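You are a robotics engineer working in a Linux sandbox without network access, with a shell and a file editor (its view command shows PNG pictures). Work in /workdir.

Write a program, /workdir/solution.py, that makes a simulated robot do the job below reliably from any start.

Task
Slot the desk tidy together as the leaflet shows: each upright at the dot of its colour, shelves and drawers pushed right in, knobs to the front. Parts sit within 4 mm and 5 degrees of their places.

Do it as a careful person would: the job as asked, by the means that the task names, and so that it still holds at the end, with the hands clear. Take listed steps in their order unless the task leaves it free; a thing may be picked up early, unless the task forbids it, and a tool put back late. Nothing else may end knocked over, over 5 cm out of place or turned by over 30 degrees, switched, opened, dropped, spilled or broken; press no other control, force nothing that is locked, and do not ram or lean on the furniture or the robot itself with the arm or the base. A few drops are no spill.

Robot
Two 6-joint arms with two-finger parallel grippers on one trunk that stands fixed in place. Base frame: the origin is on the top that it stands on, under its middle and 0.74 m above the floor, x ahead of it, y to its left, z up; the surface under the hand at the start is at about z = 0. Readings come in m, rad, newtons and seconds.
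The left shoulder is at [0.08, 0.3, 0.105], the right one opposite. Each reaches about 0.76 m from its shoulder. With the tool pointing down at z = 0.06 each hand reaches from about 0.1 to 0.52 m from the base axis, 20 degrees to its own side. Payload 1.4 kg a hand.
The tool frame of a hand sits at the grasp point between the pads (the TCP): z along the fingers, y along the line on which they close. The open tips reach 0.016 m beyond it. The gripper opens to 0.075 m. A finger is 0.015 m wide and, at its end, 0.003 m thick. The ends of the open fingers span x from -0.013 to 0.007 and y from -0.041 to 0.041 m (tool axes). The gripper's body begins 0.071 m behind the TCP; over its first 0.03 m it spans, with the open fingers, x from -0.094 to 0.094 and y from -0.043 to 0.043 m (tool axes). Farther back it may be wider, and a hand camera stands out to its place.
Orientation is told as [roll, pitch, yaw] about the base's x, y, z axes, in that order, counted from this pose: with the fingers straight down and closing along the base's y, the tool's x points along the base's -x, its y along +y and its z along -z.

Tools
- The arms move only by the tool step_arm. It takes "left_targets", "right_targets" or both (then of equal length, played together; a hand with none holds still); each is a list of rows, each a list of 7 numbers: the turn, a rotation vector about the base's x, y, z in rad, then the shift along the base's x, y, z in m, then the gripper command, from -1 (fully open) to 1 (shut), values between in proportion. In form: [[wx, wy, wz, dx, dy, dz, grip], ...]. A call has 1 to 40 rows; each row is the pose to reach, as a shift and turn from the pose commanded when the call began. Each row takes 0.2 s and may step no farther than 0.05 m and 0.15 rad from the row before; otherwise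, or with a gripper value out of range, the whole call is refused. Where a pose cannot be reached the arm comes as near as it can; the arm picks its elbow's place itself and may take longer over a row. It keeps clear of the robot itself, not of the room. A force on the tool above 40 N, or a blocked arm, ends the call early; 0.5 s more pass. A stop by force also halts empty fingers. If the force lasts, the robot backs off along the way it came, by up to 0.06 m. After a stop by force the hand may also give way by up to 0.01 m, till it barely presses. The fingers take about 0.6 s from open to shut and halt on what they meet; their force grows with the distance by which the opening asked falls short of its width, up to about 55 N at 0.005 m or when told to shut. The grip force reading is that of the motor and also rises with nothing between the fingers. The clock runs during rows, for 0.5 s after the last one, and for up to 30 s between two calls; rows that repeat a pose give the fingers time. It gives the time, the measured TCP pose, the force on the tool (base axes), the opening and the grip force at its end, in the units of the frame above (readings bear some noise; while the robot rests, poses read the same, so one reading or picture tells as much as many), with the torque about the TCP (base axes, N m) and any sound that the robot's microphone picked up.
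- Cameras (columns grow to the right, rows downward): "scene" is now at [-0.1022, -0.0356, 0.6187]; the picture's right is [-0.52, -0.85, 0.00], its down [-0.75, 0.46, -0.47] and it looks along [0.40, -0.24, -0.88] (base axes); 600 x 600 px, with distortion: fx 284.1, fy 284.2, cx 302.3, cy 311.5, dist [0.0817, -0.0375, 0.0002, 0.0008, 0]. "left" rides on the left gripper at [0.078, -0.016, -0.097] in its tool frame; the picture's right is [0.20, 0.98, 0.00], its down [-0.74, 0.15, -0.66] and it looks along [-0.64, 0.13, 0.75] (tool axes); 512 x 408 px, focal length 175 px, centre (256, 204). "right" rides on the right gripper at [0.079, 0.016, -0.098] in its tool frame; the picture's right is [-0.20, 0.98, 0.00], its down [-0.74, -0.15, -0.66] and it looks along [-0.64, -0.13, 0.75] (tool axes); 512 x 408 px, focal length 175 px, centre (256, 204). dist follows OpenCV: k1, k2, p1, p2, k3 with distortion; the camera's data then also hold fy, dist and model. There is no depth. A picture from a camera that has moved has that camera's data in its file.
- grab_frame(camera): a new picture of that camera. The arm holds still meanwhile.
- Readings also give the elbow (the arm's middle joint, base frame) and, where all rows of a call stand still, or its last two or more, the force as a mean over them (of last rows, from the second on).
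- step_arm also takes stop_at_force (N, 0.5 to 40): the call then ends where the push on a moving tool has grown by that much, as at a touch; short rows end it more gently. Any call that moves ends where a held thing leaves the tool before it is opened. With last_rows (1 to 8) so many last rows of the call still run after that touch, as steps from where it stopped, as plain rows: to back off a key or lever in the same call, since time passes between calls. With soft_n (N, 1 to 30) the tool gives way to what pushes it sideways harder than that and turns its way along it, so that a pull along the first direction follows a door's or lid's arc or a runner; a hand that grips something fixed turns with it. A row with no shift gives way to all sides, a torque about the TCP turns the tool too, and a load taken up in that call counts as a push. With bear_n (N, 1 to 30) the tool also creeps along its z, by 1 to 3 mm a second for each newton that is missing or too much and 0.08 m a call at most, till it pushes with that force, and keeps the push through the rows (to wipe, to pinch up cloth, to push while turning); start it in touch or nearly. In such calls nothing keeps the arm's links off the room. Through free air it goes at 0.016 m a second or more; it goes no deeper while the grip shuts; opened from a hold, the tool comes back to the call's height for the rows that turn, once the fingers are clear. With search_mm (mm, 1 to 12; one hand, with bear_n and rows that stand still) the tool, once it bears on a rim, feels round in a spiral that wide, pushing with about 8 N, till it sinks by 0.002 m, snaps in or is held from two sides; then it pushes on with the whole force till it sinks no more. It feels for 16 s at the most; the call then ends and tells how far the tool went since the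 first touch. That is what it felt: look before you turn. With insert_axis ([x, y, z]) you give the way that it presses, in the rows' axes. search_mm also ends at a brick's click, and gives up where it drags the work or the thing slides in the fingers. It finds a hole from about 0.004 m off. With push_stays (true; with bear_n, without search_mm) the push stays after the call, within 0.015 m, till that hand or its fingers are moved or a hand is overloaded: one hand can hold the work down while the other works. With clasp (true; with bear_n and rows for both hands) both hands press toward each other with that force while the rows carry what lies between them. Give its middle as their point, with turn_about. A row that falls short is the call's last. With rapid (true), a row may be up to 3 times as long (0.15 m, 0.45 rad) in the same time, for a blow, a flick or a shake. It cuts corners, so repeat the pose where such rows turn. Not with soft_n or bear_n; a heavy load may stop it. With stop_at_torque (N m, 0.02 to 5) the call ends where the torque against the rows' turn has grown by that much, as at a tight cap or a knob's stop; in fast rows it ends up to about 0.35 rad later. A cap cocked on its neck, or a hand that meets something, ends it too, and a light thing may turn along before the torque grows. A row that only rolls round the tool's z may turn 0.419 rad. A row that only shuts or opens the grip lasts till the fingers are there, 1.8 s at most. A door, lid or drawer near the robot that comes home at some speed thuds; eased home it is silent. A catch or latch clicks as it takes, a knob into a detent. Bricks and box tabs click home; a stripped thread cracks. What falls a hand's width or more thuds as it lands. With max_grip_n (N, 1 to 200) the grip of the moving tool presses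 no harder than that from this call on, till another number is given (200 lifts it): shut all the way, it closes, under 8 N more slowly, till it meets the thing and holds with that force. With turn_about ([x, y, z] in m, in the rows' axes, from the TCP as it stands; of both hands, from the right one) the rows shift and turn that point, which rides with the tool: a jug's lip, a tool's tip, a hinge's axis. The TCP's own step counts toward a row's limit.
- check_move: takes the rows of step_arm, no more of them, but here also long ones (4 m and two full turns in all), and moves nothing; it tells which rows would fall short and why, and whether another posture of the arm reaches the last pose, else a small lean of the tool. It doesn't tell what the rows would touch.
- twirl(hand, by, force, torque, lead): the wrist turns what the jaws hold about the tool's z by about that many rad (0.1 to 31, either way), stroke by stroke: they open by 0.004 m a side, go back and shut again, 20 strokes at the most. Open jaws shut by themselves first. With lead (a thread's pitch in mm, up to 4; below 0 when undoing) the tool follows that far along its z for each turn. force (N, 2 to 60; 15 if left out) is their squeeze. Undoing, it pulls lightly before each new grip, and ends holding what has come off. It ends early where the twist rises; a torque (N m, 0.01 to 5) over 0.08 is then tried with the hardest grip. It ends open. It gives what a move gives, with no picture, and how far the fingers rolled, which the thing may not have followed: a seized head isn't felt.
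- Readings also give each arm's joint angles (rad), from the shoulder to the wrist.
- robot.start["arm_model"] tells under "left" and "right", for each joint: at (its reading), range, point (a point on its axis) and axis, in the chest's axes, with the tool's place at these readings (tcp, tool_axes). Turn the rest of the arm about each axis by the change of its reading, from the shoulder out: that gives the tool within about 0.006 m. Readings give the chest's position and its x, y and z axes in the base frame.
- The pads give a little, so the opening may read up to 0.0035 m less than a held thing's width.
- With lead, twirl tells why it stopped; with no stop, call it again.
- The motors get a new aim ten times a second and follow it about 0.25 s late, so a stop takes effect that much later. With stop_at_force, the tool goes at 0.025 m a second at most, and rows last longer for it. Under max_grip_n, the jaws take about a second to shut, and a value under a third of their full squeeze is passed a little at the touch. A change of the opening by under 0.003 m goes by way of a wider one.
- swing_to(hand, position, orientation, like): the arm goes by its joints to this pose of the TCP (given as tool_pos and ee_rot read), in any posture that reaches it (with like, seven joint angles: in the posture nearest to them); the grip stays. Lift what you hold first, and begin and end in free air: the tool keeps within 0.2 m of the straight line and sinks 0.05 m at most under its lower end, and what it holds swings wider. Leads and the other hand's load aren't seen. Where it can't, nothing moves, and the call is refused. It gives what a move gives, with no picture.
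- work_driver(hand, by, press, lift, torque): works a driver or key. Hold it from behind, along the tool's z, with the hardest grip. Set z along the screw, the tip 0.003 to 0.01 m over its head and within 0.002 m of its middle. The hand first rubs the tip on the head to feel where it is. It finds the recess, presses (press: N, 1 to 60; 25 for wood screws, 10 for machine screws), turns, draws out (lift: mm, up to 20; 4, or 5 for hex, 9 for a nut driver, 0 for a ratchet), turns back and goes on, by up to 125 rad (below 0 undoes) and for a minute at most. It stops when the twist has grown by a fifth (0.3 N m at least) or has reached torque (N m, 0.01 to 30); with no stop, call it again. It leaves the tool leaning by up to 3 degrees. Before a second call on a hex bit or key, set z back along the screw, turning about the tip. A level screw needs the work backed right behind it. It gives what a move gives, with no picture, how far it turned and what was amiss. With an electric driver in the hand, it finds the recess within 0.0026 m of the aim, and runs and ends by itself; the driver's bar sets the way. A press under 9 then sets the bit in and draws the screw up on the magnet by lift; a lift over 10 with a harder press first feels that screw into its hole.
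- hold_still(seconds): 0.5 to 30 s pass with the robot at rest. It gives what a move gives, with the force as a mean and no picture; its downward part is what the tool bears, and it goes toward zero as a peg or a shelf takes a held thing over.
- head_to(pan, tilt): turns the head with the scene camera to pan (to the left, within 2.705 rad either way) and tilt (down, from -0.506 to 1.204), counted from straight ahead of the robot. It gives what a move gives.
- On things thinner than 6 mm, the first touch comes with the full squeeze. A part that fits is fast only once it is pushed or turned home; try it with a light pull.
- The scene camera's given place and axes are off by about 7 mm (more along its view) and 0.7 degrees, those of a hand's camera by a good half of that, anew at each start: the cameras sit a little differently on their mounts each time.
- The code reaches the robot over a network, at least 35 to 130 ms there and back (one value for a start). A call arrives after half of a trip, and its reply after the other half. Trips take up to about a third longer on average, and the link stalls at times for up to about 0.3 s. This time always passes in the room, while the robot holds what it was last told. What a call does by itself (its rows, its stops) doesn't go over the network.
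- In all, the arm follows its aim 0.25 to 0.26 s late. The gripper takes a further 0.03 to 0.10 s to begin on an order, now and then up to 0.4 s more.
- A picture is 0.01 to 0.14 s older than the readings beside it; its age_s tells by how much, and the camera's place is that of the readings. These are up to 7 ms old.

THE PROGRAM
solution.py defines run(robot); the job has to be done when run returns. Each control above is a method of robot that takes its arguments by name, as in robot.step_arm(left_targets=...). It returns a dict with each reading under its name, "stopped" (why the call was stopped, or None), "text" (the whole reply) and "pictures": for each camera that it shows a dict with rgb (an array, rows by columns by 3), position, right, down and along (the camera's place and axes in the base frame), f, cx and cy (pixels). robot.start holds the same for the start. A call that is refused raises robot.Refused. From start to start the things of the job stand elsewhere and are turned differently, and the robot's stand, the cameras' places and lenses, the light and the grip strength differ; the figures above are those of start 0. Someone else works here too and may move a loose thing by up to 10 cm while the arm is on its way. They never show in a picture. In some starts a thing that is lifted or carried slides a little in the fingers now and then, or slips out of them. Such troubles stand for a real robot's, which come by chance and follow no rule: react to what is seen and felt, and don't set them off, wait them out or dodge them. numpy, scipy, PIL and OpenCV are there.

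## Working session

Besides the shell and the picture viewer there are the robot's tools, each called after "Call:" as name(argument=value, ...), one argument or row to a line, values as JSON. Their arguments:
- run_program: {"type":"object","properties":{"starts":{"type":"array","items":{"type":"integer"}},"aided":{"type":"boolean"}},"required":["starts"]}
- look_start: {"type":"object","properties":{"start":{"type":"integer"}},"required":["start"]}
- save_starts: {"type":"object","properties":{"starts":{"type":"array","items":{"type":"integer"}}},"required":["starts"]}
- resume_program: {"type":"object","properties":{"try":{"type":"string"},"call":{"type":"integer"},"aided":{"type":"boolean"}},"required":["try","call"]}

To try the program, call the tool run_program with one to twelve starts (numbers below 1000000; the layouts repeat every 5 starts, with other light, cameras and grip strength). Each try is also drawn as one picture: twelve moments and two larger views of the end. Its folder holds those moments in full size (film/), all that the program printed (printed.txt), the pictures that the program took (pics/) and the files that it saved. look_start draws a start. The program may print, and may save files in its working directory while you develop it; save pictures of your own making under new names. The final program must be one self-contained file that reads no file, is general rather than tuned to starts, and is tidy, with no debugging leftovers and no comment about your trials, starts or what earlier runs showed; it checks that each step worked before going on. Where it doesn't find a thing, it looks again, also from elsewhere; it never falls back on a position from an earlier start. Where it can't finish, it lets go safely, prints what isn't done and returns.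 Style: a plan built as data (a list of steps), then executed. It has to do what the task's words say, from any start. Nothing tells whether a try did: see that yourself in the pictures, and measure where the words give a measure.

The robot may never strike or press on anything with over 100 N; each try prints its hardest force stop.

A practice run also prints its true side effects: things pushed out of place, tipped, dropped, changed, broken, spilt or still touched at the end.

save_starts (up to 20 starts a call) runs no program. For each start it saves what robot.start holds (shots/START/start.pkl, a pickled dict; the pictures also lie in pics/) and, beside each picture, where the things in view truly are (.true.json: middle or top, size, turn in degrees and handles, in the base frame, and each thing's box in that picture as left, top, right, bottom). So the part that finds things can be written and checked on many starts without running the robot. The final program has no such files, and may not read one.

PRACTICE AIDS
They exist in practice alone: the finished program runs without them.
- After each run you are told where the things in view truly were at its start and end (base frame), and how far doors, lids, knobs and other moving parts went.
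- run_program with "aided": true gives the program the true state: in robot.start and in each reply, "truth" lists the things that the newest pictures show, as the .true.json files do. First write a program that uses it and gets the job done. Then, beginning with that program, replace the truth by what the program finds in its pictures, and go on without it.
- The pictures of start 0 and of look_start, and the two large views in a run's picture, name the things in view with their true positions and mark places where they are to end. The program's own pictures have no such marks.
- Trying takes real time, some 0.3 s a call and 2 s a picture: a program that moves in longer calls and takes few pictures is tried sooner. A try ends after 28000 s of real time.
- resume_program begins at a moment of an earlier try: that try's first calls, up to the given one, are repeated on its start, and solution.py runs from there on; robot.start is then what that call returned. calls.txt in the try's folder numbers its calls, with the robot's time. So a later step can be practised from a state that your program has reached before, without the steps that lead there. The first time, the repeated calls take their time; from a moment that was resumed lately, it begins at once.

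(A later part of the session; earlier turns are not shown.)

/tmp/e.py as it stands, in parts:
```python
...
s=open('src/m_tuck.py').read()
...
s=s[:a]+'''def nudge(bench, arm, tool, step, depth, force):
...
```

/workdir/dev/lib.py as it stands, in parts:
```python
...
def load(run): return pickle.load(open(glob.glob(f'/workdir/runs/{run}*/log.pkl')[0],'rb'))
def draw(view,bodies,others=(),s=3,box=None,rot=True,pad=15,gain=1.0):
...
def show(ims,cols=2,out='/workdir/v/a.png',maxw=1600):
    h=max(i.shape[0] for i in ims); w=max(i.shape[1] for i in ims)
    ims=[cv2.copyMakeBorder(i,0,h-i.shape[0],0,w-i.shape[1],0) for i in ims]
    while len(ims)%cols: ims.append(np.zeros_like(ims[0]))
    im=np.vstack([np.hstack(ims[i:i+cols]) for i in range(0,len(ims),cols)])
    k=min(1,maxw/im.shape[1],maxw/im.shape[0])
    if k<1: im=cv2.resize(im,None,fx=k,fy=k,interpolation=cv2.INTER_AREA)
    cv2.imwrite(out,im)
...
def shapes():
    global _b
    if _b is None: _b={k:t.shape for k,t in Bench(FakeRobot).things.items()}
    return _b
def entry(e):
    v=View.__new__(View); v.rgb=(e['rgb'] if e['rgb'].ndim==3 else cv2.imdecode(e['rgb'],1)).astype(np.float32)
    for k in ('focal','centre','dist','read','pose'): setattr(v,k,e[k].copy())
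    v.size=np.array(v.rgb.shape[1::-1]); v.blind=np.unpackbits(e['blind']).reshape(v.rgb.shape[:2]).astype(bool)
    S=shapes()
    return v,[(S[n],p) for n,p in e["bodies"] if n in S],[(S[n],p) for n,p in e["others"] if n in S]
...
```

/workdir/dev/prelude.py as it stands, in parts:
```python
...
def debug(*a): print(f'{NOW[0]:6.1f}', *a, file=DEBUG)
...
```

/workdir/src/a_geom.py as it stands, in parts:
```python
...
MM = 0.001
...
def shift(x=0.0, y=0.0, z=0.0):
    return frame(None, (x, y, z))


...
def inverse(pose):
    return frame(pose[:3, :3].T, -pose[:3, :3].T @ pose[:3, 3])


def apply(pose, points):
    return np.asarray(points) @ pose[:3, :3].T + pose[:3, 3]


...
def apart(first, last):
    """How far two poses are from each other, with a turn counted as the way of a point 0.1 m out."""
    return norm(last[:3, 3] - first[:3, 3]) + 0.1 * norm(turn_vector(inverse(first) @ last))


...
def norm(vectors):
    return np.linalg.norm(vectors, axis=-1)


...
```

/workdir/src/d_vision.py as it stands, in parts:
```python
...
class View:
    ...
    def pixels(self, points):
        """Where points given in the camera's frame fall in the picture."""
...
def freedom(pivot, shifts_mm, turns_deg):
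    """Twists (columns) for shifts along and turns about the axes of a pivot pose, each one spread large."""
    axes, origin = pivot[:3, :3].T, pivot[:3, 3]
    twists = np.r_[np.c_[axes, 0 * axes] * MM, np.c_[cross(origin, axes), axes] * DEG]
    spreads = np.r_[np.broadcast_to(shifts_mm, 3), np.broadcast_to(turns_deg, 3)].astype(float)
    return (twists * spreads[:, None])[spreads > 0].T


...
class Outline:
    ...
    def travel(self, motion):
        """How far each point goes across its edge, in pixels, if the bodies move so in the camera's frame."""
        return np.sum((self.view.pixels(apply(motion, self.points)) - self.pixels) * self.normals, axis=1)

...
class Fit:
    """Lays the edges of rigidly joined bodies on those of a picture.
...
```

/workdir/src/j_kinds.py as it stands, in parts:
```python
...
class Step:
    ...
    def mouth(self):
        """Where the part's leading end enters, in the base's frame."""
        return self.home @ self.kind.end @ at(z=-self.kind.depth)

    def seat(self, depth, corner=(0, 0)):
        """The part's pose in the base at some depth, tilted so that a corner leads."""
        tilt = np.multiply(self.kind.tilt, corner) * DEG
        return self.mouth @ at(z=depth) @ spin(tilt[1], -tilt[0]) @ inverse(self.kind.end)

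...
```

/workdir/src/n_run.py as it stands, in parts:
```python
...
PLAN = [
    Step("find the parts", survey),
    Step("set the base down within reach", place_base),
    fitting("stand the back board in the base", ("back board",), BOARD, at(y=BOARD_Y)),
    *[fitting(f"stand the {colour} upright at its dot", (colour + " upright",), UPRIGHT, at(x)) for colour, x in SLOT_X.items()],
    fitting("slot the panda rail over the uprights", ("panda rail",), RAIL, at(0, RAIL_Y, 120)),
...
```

```bash
cd /workdir && cat > dev/s4.py <<'E'
exec(open('/workdir/dev/lib.py').read())
import re
def scan(view,base,part,step,others,depths):
    kind=step.kind; out=[]; eye=inverse(view.pose)
    nudge=shift(*(eye@base@step.mouth)[:3,2]*MM)
    for depth in depths:
        pose=base@step.seat(depth)
        fit=Fit(view,[(part,pose)],freedom(pose@kind.end,(0.5,0.5,2),(0.8,0.8,0.4)),others,4)
        if fit.count<12: out.append((0,depth,0)); continue
        w=fit.outline.weight*np.minimum(np.abs(fit.outline.travel(nudge))/0.35,1)
        out.append((fit.match@w/(w.sum()+2),(inverse(base@step.mouth)@fit.motion@pose@kind.end)[2,3]/MM,w.sum()))
    return out
S=shapes(); rng=np.random.default_rng(0); res={}
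for run in sys.argv[1:]:
    log=load(run); txt=open(glob.glob(f'/workdir/runs/{run}*/debug.txt')[0]).read()
    ends={int(n)-1:float(t) for t,n in re.findall(r'([\d.]+) STEP (\d+)',txt)}
    last={}
    for e in log:
        if e['tag']!='find' or e['bodies'][0][0]!='base' or e['dist'].any() or e['quality']<.5: continue
        v=None
        for name,P in e['bodies'][1:]:
            B0=e['bodies'][0][1]; k=min((k for k,s in enumerate(PLAN) if name in s.parts),key=lambda k:norm((inverse(B0@PLAN[k].home)@P)[[0,2],3])); st=PLAN[k]
            if k not in ends or e['t']<ends[k]-12 or e['t']>ends[k]+(120 if k<7 else 900): continue
            base=e['motion']@B0; spot=apply(base@st.home,np.array(st.kind.push_at)*MM); d=e['pose'][:3,3]-spot; dl=base[:3,:3].T@d/norm(d)
            ang=np.degrees(np.arccos(abs(dl@st.mouth[:3,2])))
            if ang<30 or norm(d)>.33 or dl[1]>-.1 or (name in last and norm(last[name]-e['pose'][:3,3])<.03): continue
            last[name]=e['pose'][:3,3]
            if v is None: v,B,O=entry(e); B=[(s,e['motion']@p) for s,p in B]
            t=time.time(); out=scan(v,base,S[name],st,[b for b in B if b[0] is not S[name]]+O,np.arange(st.kind.depth,max(st.kind.depth-31,-1),-5))
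            if out[0][2]<8: continue
            best=max(out); wrong=max([o for o in out if o[1]<st.kind.depth-3]+[(0,0,0)])
            print(run,round(e['t']),name,f'ang {ang:.0f} dist {norm(d):.2f} w {out[0][2]:.0f} home q {out[0][0]:.2f} {out[0][1]-st.kind.depth:.1f} | wrong {wrong[0]:.2f} {wrong[1]-st.kind.depth:.1f}','BAD'*int(best[1]<st.kind.depth-2.5),f'{time.time()-t:.1f}s',flush=True)
E
export OMP_NUM_THREADS=1 OPENBLAS_NUM_THREADS=1; (python3 dev/s4.py 016_start3 016_start7 > /tmp/a.txt &  python3 dev/s4.py 016_start4 016_start9 016_start0 > /tmp/b.txt; wait); cat /tmp/a.txt /tmp/b.txt | wc -l; cat /tmp/a.txt /tmp/b.txt | awk '{k=$3; n[k]++; q[k]+=$13; w[k]+=$17} /BAD/{b[k]++} END{for(k in n) print k,n[k],b[k],q[k]/n[k],w[k]/n[k]}'; cat /tmp/a.txt /tmp/b.txt | grep BAD | cut -c5- | head -30
```

```text
165
shelf 18 13 0.537222 0.565556
red 18  0.502222 0.293333
yellow 24  0.665833 0.1725
back 19 3 0.751579 0.31
panda 31  0.747097 0.174516
lemon 29  0.601379 0.196552
blue 8  0.56625 0.35375
green 18  0.505 0.318333
start3 201 back board ang 36 dist 0.16 w 68 home q 0.65 0.1 | wrong 0.66 -9.0 BAD 0.1s
start3 998 shelf 1 ang 50 dist 0.24 w 18 home q 0.42 -0.7 | wrong 0.65 -7.9 BAD 0.2s
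start3 1112 shelf 1 ang 40 dist 0.29 w 14 home q 0.60 -4.2 | wrong 0.68 -8.5 BAD 0.2s
start3 1150 shelf 1 ang 59 dist 0.25 w 20 home q 0.45 -2.1 | wrong 0.61 -6.7 BAD 0.2s
start3 1150 shelf 2 ang 50 dist 0.20 w 30 home q 0.58 -2.6 | wrong 0.57 -4.0 BAD 0.2s
start3 1330 shelf 2 ang 46 dist 0.23 w 16 home q 0.25 0.6 | wrong 0.65 -6.8 BAD 0.2s
start4 152 back board ang 47 dist 0.15 w 70 home q 0.57 -0.7 | wrong 0.59 -8.3 BAD 0.2s
start4 922 shelf 1 ang 50 dist 0.23 w 22 home q 0.59 -4.1 | wrong 0.63 -6.3 BAD 0.2s
start4 1025 shelf 1 ang 36 dist 0.28 w 13 home q 0.59 -3.4 | wrong 0.65 -10.4 BAD 0.2s
start4 1061 shelf 1 ang 57 dist 0.23 w 23 home q 0.60 -2.7 | wrong 0.60 -4.8 BAD 0.2s
start4 1061 shelf 2 ang 46 dist 0.18 w 33 home q 0.59 -2.9 | wrong 0.56 -4.4 BAD 0.2s
start4 1069 shelf 1 ang 42 dist 0.22 w 10 home q 0.32 0.7 | wrong 0.60 -26.2 BAD 0.2s
start4 1180 shelf 2 ang 47 dist 0.23 w 16 home q 0.21 0.4 | wrong 0.68 -6.4 BAD 0.2s
start4 1180 shelf 3 ang 45 dist 0.22 w 9 home q 0.40 -0.4 | wrong 0.57 -6.3 BAD 0.3s
start4 1212 shelf 3 ang 42 dist 0.24 w 10 home q 0.74 -0.0 | wrong 0.66 -7.1 BAD 0.2s
start9 139 back board ang 47 dist 0.16 w 73 home q 0.60 -0.7 | wrong 0.61 -9.1 BAD 0.2s
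```

```bash
cd /workdir && cat > dev/v3.py <<'E'
exec(open('/workdir/dev/lib.py').read())
ims=[]; S=shapes()
for a in sys.argv[1:]:
    run,t,k=a.split('@'); log=load('016_start'+run if len(run)<4 else run); t=float(t); st=PLAN[int(k)]
    e=min((e for e in log if e['tag']=='find' and e['bodies'][0][0]=='base' and not e['dist'].any()),key=lambda e:abs(e['t']-t)); v,B,O=entry(e)
    B=[(s,e['motion']@p) for s,p in B]; P=B[0][1]@st.home; i=int(np.argmin([apart(P,p) for s,p in B])); sh=B.pop(i)[0]
    c=v.pixels(apply(inverse(v.pose)@P,np.array(st.kind.push_at)*MM)); c=np.clip(c,50,v.size-50).astype(int); r=int(os.environ.get('R',50)) if 'os' in globals() else 50
    ims.append(draw(v,[(sh,P)],B+O,s=6,box=[*(c-r),*(c+r)],rot=True,gain=1.3))
show(ims,3 if len(ims)>4 else 2,maxw=1800)
E
python3 dev/v3.py 3@998@9 3@1150@9 3@1330@10 4@922@9 4@1061@10 4@1180@11
```

```text
(no output)
```

View /workdir/v/a.png

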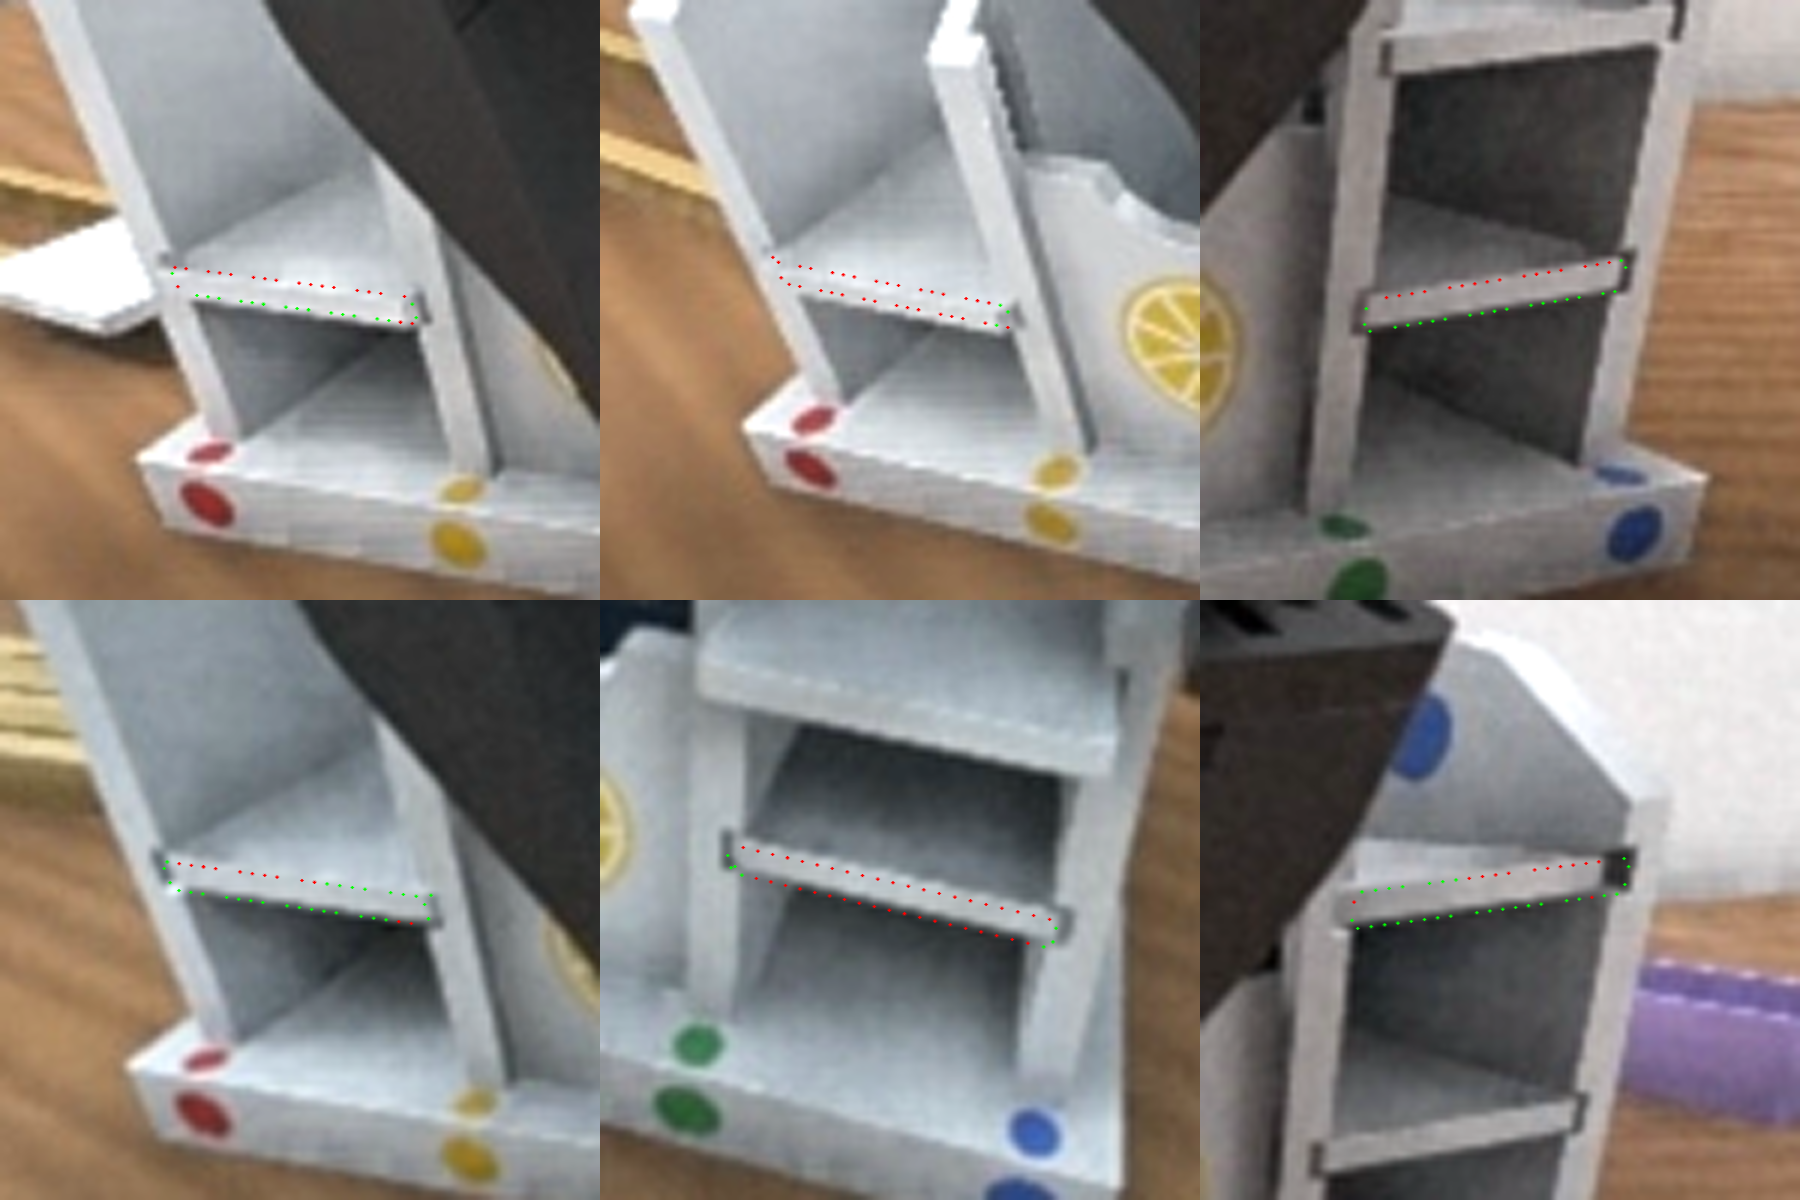

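```bash
cd /workdir; wc -l src/*.py dev/*.py dev/*.sh | tail -60; cat src/a_geom.py src/b_shape.py src/c_parts.py
```

```text
    43 dev/lib.py
    26 dev/m1.py
    10 dev/m10.py
    17 dev/m11.py
    23 dev/m12.py
    33 dev/m13.py
     8 dev/m14.py
     8 dev/m15.py
    18 dev/m16.py
    17 dev/m17.py
     8 dev/m18.py
     8 dev/m19.py
    14 dev/m2.py
     8 dev/m20.py
     7 dev/m21.py
    24 dev/m22.py
    16 dev/m3.py
    23 dev/m4.py
    12 dev/m5.py
     9 dev/m6.py
    19 dev/m7.py
     8 dev/m8.py
     9 dev/m9.py
    19 dev/mont.py
    41 dev/one.py
    42 dev/p1.py
   180 dev/phys.py
    57 dev/prelude.py
     9 dev/pv.py
    21 dev/s1.py
    14 dev/s2.py
    27 dev/s3.py
    32 dev/s4.py
    55 dev/stub.py
    13 dev/t1.py
    16 dev/t2.py
    43 dev/t3.py
    21 dev/t4.py
    14 dev/t5.py
    27 dev/t6.py
    13 dev/t7.py
    70 dev/t8.py
    16 dev/t9.py
     7 dev/tr.py
     7 dev/v1.py
     9 dev/v2.py
     9 dev/v3.py
    31 dev/x1.py
    28 dev/x2.py
    30 dev/x3.py
    28 dev/x4.py
    50 dev/xbase.py
    40 dev/zoom.py
     2 dev/build.sh
     2 dev/l.sh
     4 dev/many.sh
     3 dev/o.sh
     4 dev/stubs.sh
     2 dev/tl.sh
  3768 total
from contextlib import contextmanager
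from dataclasses import dataclass
from functools import cache, cached_property, partial
from itertools import cycle, islice, permutations, product

import cv2
import numpy as np
from scipy.spatial import ConvexHull
from scipy.spatial.transform import Rotation

MM = 0.001
DEG = np.pi / 180
HANDS = ("left", "right")
X, Y, Z = np.eye(3)


# ---------------------------------------------------------------- poses

def turn(vector):
    """Rotation matrix of a rotation vector."""
    return cv2.Rodrigues(np.array(vector, float))[0]


def turn_vector(matrix):
    """Rotation vector of a rotation matrix."""
    return Rotation.from_matrix(matrix[:3, :3]).as_rotvec()


def frame(rotation=None, origin=(0, 0, 0)):
    pose = np.eye(4)
    if rotation is not None:
        pose[:3, :3] = rotation
    pose[:3, 3] = origin
    return pose


def shift(x=0.0, y=0.0, z=0.0):
    return frame(None, (x, y, z))


def spin(x=0.0, y=0.0, z=0.0):
    return frame(turn((x, y, z)))


def inverse(pose):
    return frame(pose[:3, :3].T, -pose[:3, :3].T @ pose[:3, 3])


def apply(pose, points):
    return np.asarray(points) @ pose[:3, :3].T + pose[:3, 3]


def twist_pose(twist):
    """Pose of six numbers: shift, then rotation vector."""
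    return frame(turn(twist[3:]), twist[:3])


def pose_twist(pose):
    return np.r_[pose[:3, 3], turn_vector(pose)]


def at(x=0.0, y=0.0, z=0.0):
    """A shift given in mm."""
    return shift(x * MM, y * MM, z * MM)


def on_table(x, y, yaw):
    return frame(turn((0, 0, yaw)), (x, y, 0))


def heading(pose):
    return np.arctan2(pose[1, 0], pose[0, 0])


def flattened(pose):
    return on_table(*pose[:2, 3], heading(pose))


def apart(first, last):
    """How far two poses are from each other, with a turn counted as the way of a point 0.1 m out."""
    return norm(last[:3, 3] - first[:3, 3]) + 0.1 * norm(turn_vector(inverse(first) @ last))


def between(first, last, share):
    """The pose a share of the way along the straight line from first to last."""
    rotation = turn(share * turn_vector(last[:3, :3] @ first[:3, :3].T)) @ first[:3, :3]
    return frame(rotation, first[:3, 3] + share * (last[:3, 3] - first[:3, 3]))


def grid(*axes):
    """All combinations of the values of some axes, one to a row."""
    return np.stack(np.meshgrid(*axes, indexing="ij"), axis=-1).reshape(-1, len(axes))


def norm(vectors):
    return np.linalg.norm(vectors, axis=-1)


def cross(a, b):
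    return np.stack([a[..., 1] * b[..., 2] - a[..., 2] * b[..., 1],
                     a[..., 2] * b[..., 0] - a[..., 0] * b[..., 2],
                     a[..., 0] * b[..., 1] - a[..., 1] * b[..., 0]], axis=-1)


# ---------------------------------------------------------------- solid models

PAINTS = {
    "white": (200, 200, 198), "table": (132, 97, 67), "pine": (170, 142, 98), "board": (83, 130, 160),
    "red": (192, 80, 77), "yellow": (205, 172, 77), "green": (82, 146, 94), "blue": (70, 100, 166),
    "pink": (185, 114, 128), "mint": (116, 160, 120), "purple": (130, 110, 162)}
PAINT_INDEX = {name: index for index, name in enumerate(PAINTS)}
PAINT_RGB = np.array(list(PAINTS.values()), float)


class Prism:
    """An outline (mm) drawn out along one axis; the outline's coordinates are the other two axes."""

    def __init__(self, outline, axis, low, high, paint="white"):
        outline = np.array(outline, float) * MM
        following = np.roll(outline, -1, axis=0)
        if np.sum(outline[:, 0] * following[:, 1] - outline[:, 1] * following[:, 0]) < 0:
            outline = outline[::-1]
        self.corner = outline
        self.side = np.roll(outline, -1, axis=0) - outline
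        self.outward = self.side[:, ::-1] * (1, -1) / norm(self.side)[:, None]
        self.axis, self.plane = axis, [k for k in range(3) if k != axis]
        self.low, self.high = sorted((low * MM, high * MM))
        self.paint = PAINT_INDEX[paint]
        self.bounds = np.array([self.lift(outline.min(0), self.low), self.lift(outline.max(0), self.high)])

    def lift(self, flat, level):
        points = np.zeros(np.shape(flat)[:-1] + (3,))
        points[..., self.plane] = flat
        points[..., self.axis] = level
        return points

    def encloses(self, flat):
        above = flat[:, 1:] - self.corner[:, 1]
        spans = (above < 0) != (above < self.side[:, 1])
        edge = self.corner[:, 0] + above * self.side[:, 0] / (self.side[:, 1] + 1e-12)
        return np.sum(spans & (flat[:, :1] < edge), axis=1) % 2 == 1

    def contains(self, points):
        level = points[:, self.axis]
        return (level > self.low) & (level < self.high) & self.encloses(points[:, self.plane])

    def cast(self, eye, rays):
        """Ray parameter of the first hit (inf for none) and the normal there."""
        reach, normal = np.full(len(rays), np.inf), np.zeros((len(rays), 3))
        slabs = (self.bounds[:, None] - eye) / (rays + 1e-12)
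        near = np.flatnonzero(np.maximum(slabs.min(0).max(1), 0) <= slabs.max(0).min(1))
        if len(near) == 0:
            return reach, normal
        flat, rise, start = rays[near][:, self.plane], rays[near, self.axis] + 1e-12, eye[self.plane]
        facing = flat @ self.outward.T
        t = np.sum((self.corner - start) * self.outward, axis=1) / np.minimum(facing, -1e-12)
        along = (t * (flat @ self.side.T) + np.sum((start - self.corner) * self.side, axis=1))
        level = eye[self.axis] + t * rise[:, None]
        t[(facing >= 0) | (t < 0) | (along < 0) | (along > np.sum(self.side ** 2, axis=1))
          | (level < self.low) | (level > self.high)] = np.inf
        wall = t.min(1)
        cap = (np.where(rise > 0, self.low, self.high) - eye[self.axis]) / rise
        cap[(cap < 0) | ~self.encloses(start + cap[:, None] * flat)] = np.inf
        reach[near] = np.minimum(wall, cap)
        normal[near] = np.where((cap < wall)[:, None], self.lift(0 * flat, -np.sign(rise)),
                                self.lift(self.outward[t.argmin(1)], 0))
        return reach, normal

    def edges(self):
        for level in (self.low, self.high):
            yield from zip(self.lift(self.corner, level), self.lift(self.corner + self.side, level))
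        sharp = self.corner[np.sum(self.outward * np.roll(self.outward, 1, axis=0), axis=1) < 0.8]
        yield from zip(self.lift(sharp, self.low), self.lift(sharp, self.high))


def rectangle(u0, u1, v0, v1):
    return [(u0, v0), (u1, v0), (u1, v1), (u0, v1)]


def circle(u, v, radius, sides=12):
    angle = (np.arange(sides) + 0.5) * 2 * np.pi / sides
    radius = radius * 2 / (1 + np.cos(np.pi / sides))
    return np.c_[u + radius * np.cos(angle), v + radius * np.sin(angle)]


def mirrored(half):
    """A whole outline from its right half."""
    return list(half) + [(-u, v) for u, v in reversed(half) if u]


def band(outline, axis, low, high):
    """The piece of an outline that lies between two levels of one coordinate."""
    outline = list(np.array(outline, float))
    for level, sign in ((low, 1), (high, -1)):
        kept = []
        for first, last in zip(outline, outline[1:] + outline[:1]):
            a, b = sign * (first[axis] - level), sign * (last[axis] - level)
            kept += [first] * int(a >= 0) + ([first + (last - first) * a / (a - b)] if a * b < 0 else [])
        outline = kept
    return outline


def block(x0, x1, y0, y1, z0, z1, paint="white"):
    return Prism(rectangle(x0, x1, y0, y1), 2, z0, z1, paint)


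def spot(outline, axis, level, paint):
    return Prism(outline, axis, level - 0.03, level + 0.03, paint)


class Hull:
    """The convex wrapping of some corners."""

    def __init__(self, corners):
        wrap = ConvexHull(corners)
        self.corners, self.facets = corners[wrap.vertices], corners[wrap.simplices]
        self.planes = np.unique(wrap.equations.round(5), axis=0)
        self.bounds = np.array([corners.min(0), corners.max(0)])

    def distance(self, points):
        return (points @ self.planes[:, :3].T + self.planes[:, 3]).max(-1)

    @cache
    def dots(self, spacing):
        """The corners, and points strewn over the surface."""
        share = np.array([(i, j, 24 - i - j) for i in range(25) for j in range(25 - i)]) / 24
        points = np.r_[self.corners, (share @ self.facets).reshape(-1, 3)]
        first = np.unique(np.floor(points / spacing + 0.37), axis=0, return_index=True)[1]
        return points[np.union1d(first, np.arange(len(self.corners)))]


class Shape:
    """Prisms and thin painted marks on them, with points strung along all their real edges."""

    SPACING = 2.5 * MM

    def __init__(self, solids, marks=()):
        self.solids, self.prisms = list(solids), list(solids) + list(marks)
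        points, tangents = self.string(edge for solid in self.solids for edge in solid.edges())
        real = self.is_crease(points, tangents)
        points, tangents = points[real], tangents[real]
        for mark in marks:
            level = (mark.low + mark.high) / 2
            rim = self.string(zip(mark.lift(mark.corner, level), mark.lift(mark.corner + mark.side, level)))
            points, tangents = np.r_[points, rim[0]], np.r_[tangents, rim[1]]
        unique = np.sort(np.unique(np.round(points / (0.6 * MM)), axis=0, return_index=True)[1])
        self.points, self.tangents = points[unique], tangents[unique]
        self.hull = Hull(np.concatenate([solid.lift(solid.corner, level) for solid in self.solids
                                         for level in (solid.low, solid.high)]))
        self.bounds, self.middle = self.hull.bounds, self.hull.bounds.mean(0)

    def string(self, edges):
        points, tangents = [], []
        for first, last in edges:
            length = norm(last - first)
            count = max(1, round(length / self.SPACING))
            points.append(first + np.outer((np.arange(count) + 0.5) / count, last - first))
            tangents.append(np.tile((last - first) / length, (count, 1)))
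        return np.concatenate(points), np.concatenate(tangents)

    def contains(self, points):
        return np.any([solid.contains(points) for solid in self.solids], axis=0)

    def is_crease(self, points, tangents):
        first = cross(tangents, np.array([0.36, 0.48, 0.8]))
        first /= norm(first)[:, None]
        second = cross(tangents, first)
        filled = sum(self.contains(points + 0.1 * MM * (np.cos(angle) * first + np.sin(angle) * second))
                     .astype(int) for angle in (np.arange(12) + 0.3) * np.pi / 6)
        return (filled > 0) & (filled < 12) & (filled != 6)


class Wires(Shape):
    """Bare lines (mm) that hide nothing."""

    def __init__(self, lines):
        lines = [np.array(line, float) * MM for line in lines]
        self.points, self.tangents = self.string(edge for line in lines for edge in zip(line, line[1:]))
        self.prisms, self.bounds = [], np.zeros((2, 3))


def cast(bodies, eye, rays):
    """First hits of rays on (shape, pose) pairs: ray parameter, normal, paint and the body's index."""
    reach, normal = np.full(len(rays), np.inf), np.zeros((len(rays), 3))
    paint, owner = np.full(len(rays), -1), np.full(len(rays), -1)
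    for index, (shape, pose) in enumerate(bodies):
        local_eye, local = apply(inverse(pose), eye), rays @ pose[:3, :3]
        slabs = (shape.bounds[:, None] + [[[-MM]], [[MM]]] - local_eye) / (local + 1e-12)
        near = np.flatnonzero(np.maximum(slabs.min(0).max(1), 0) <= slabs.max(0).min(1))
        for prism in shape.prisms if len(near) else ():
            t, n = prism.cast(local_eye, local[near])
            closer = t < reach[near]
            hit = near[closer]
            reach[hit], normal[hit] = t[closer], n[closer] @ pose[:3, :3].T
            paint[hit], owner[hit] = prism.paint, index
    return reach, normal, paint, owner


# ---------------------------------------------------------------- the kit, in mm
# Each part's own frame is turned as it stands in the tidy: x to the right, y to the back, z up.

SLOT_X = {"red": -96.5, "yellow": -36.5, "green": 36.5, "blue": 96.5}
SHELF_LEVELS = (57.5, 102.0)
PANEL_Y, RAIL_Y, BOARD_Y = -39.3, 25.0, 45.3


def base_shape():
    edges = [-111] + [x + side for x in SLOT_X.values() for side in (-4.75, 4.75)] + [111]
    solids = [block(-105, 105, -50, 50, 0, 5), block(-111, 111, -58, -36.2, 0, 20),
              block(-111, 111, 30.2, 42.1, 0, 20), block(-111, 111, 48.6, 58, 0, 20),
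              block(-111, -80.2, 42.1, 48.6, 0, 20), block(80.2, 111, 42.1, 48.6, 0, 20)]
    solids += [block(left, right, -36.2, 30.2, 0, 20) for left, right in zip(edges[::2], edges[1::2])]
    return Shape(solids, [spot(circle(x, -52.6, 4.3), 2, 20, colour) for colour, x in SLOT_X.items()])


def upright_shape(colour, left, right):
    """left and right tell the grooves of each face: "panel", or the number of shelves."""
    profile = [(-36, 7), (-35, 6), (29, 6), (30, 7), (30, 20), (42, 20), (42, 148), (28.3, 148), (28.3, 134), (21.7, 134),
               (21.7, 148), (0, 148), (-16, 142.5), (-48, 117), (-48, 20), (-36, 20)]
    solids = [Prism(profile, 0, -1.5, 1.5)]
    for side, grooves in ((-1, left), (1, right)):
        if grooves == "panel":
            axis, cuts = 0, [PANEL_Y - 3.3, PANEL_Y + 3.3]
        else:
            axis, cuts = 1, [level + rise for level in SHELF_LEVELS[:grooves] for rise in (0, 6.6)]
        cuts = [-200] + cuts + [200]
        solids += [Prism(band(profile, axis, low, high), 0, 1.5 * side, 4.5 * side)
                   for low, high in zip(cuts[::2], cuts[1::2])]
    marks = [spot(circle(3, 130, 8.5), 0, side, colour) for side in (-4.5, 4.5)]
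    return Shape(solids, marks + [spot(rectangle(-3.8, 3.8, 0.5, 18), 2, 148, colour)])


def board_shape():
    return Shape([Prism(mirrored([(80, 6), (80, 20), (101, 20), (101, 124)]), 1, -3, 3, "board")])


def rail_shape():
    notch = [(-7.2, 0), (-4.8, 5), (-4.8, 14), (4.8, 14), (4.8, 5), (7.2, 0)]
    outline = [(SLOT_X[colour] + x, z) for colour in ("green", "blue") for x, z in notch]
    outline += [(111, 0), (111, 34), (105, 40)]
    outline += [(26 * np.cos(a), 41 + 26 * np.sin(a)) for a in np.linspace(-0.04, 1.4, 6)]
    return Shape([Prism(mirrored(outline), 1, -3, 3)])


def panel_shape():
    outline = mirrored([(33, 0), (35, 2), (35, 74), (16, 74), (13.5, 68), (7.5, 63.3), (0, 62)])
    return Shape([Prism(outline, 1, -3, 3)], [spot(circle(0, 35, 20, 16), 1, -3, "yellow")])


def shelf_shape():
    return Shape([Prism(mirrored([(26.5, -45), (28.5, -43), (28.5, 43), (26.5, 45)]), 2, 0, 6)])


def drawer_shape(paint):
    solids = [block(-24.5, 24.5, -44, 44, 0, 3, paint), Prism(circle(0, 18, 6.5, 10), 1, -56, -51),
              Prism(circle(0, 18, 3.5, 8), 1, -51, -44)]
    for side in (-1, 1):
        solids += [block(*sorted((21.5 * side, 24.5 * side)), -44, 44, 0, 35, paint),
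                   block(-24.5, 24.5, *sorted((41 * side, 44 * side)), 0, 35, paint)]
    return Shape(solids)


def rest_shape():
    return Shape([block(-125, 125, y - 5, y + 5, 0, 14, "pine") for y in (-22, 22)])


# ---------------------------------------------------------------- the gripper, in mm in the tool's frame

def finger_lines(hand, opening):
    """The edges of the two fingers that stand out in the hand's own camera."""
    lines = []
    for near, (bend, top) in ((True, ((25.2, -53.8), -61.5)), (False, ((22.9, -48.5), -68))):
        outer = [(5.9, 2.7, 15), (5.9, 7.5, -11.7), (5.9, *bend), (5.9, bend[0], top)]
        outer += [(-24, bend[0], top)] * near
        side = -1 if near == (hand == "left") else 1
        lines += [[(x, side * (y + opening / MM / 2), z) for x, y, z in line]
                  for line in (outer, [(-5.3, -0.5, 14.9), (-48.4, 2.1, -32.2)])]
    return lines


def gripper_lumps(opening):
    """Corners of convex lumps that together cover the fingers and the gripper's body."""
    cuts = [(-6, 0, 3, 16), (-30, 1, 7.6, -12), (-66, 3, 25, -50), (-90, 4, 25.5, -68)]
    lumps = []
    for side in (-1, 1):
        rings = [[(x, side * (y + opening / MM / 2), z) for x in (6, back) for y in (inner, outer)]
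                 for back, inner, outer, z in cuts]
        lumps += [lower + upper for lower, upper in zip(rings, rings[1:])]
    lumps.append([(x, y, z) for x in (6, -94) for y in (-48, 48) for z in (-63, -100)])
    lumps.append([(x, y, z) for x in (-14, -74) for y in (-30, 30) for z in (-100, -165)])
    return np.array(lumps) * MM
```

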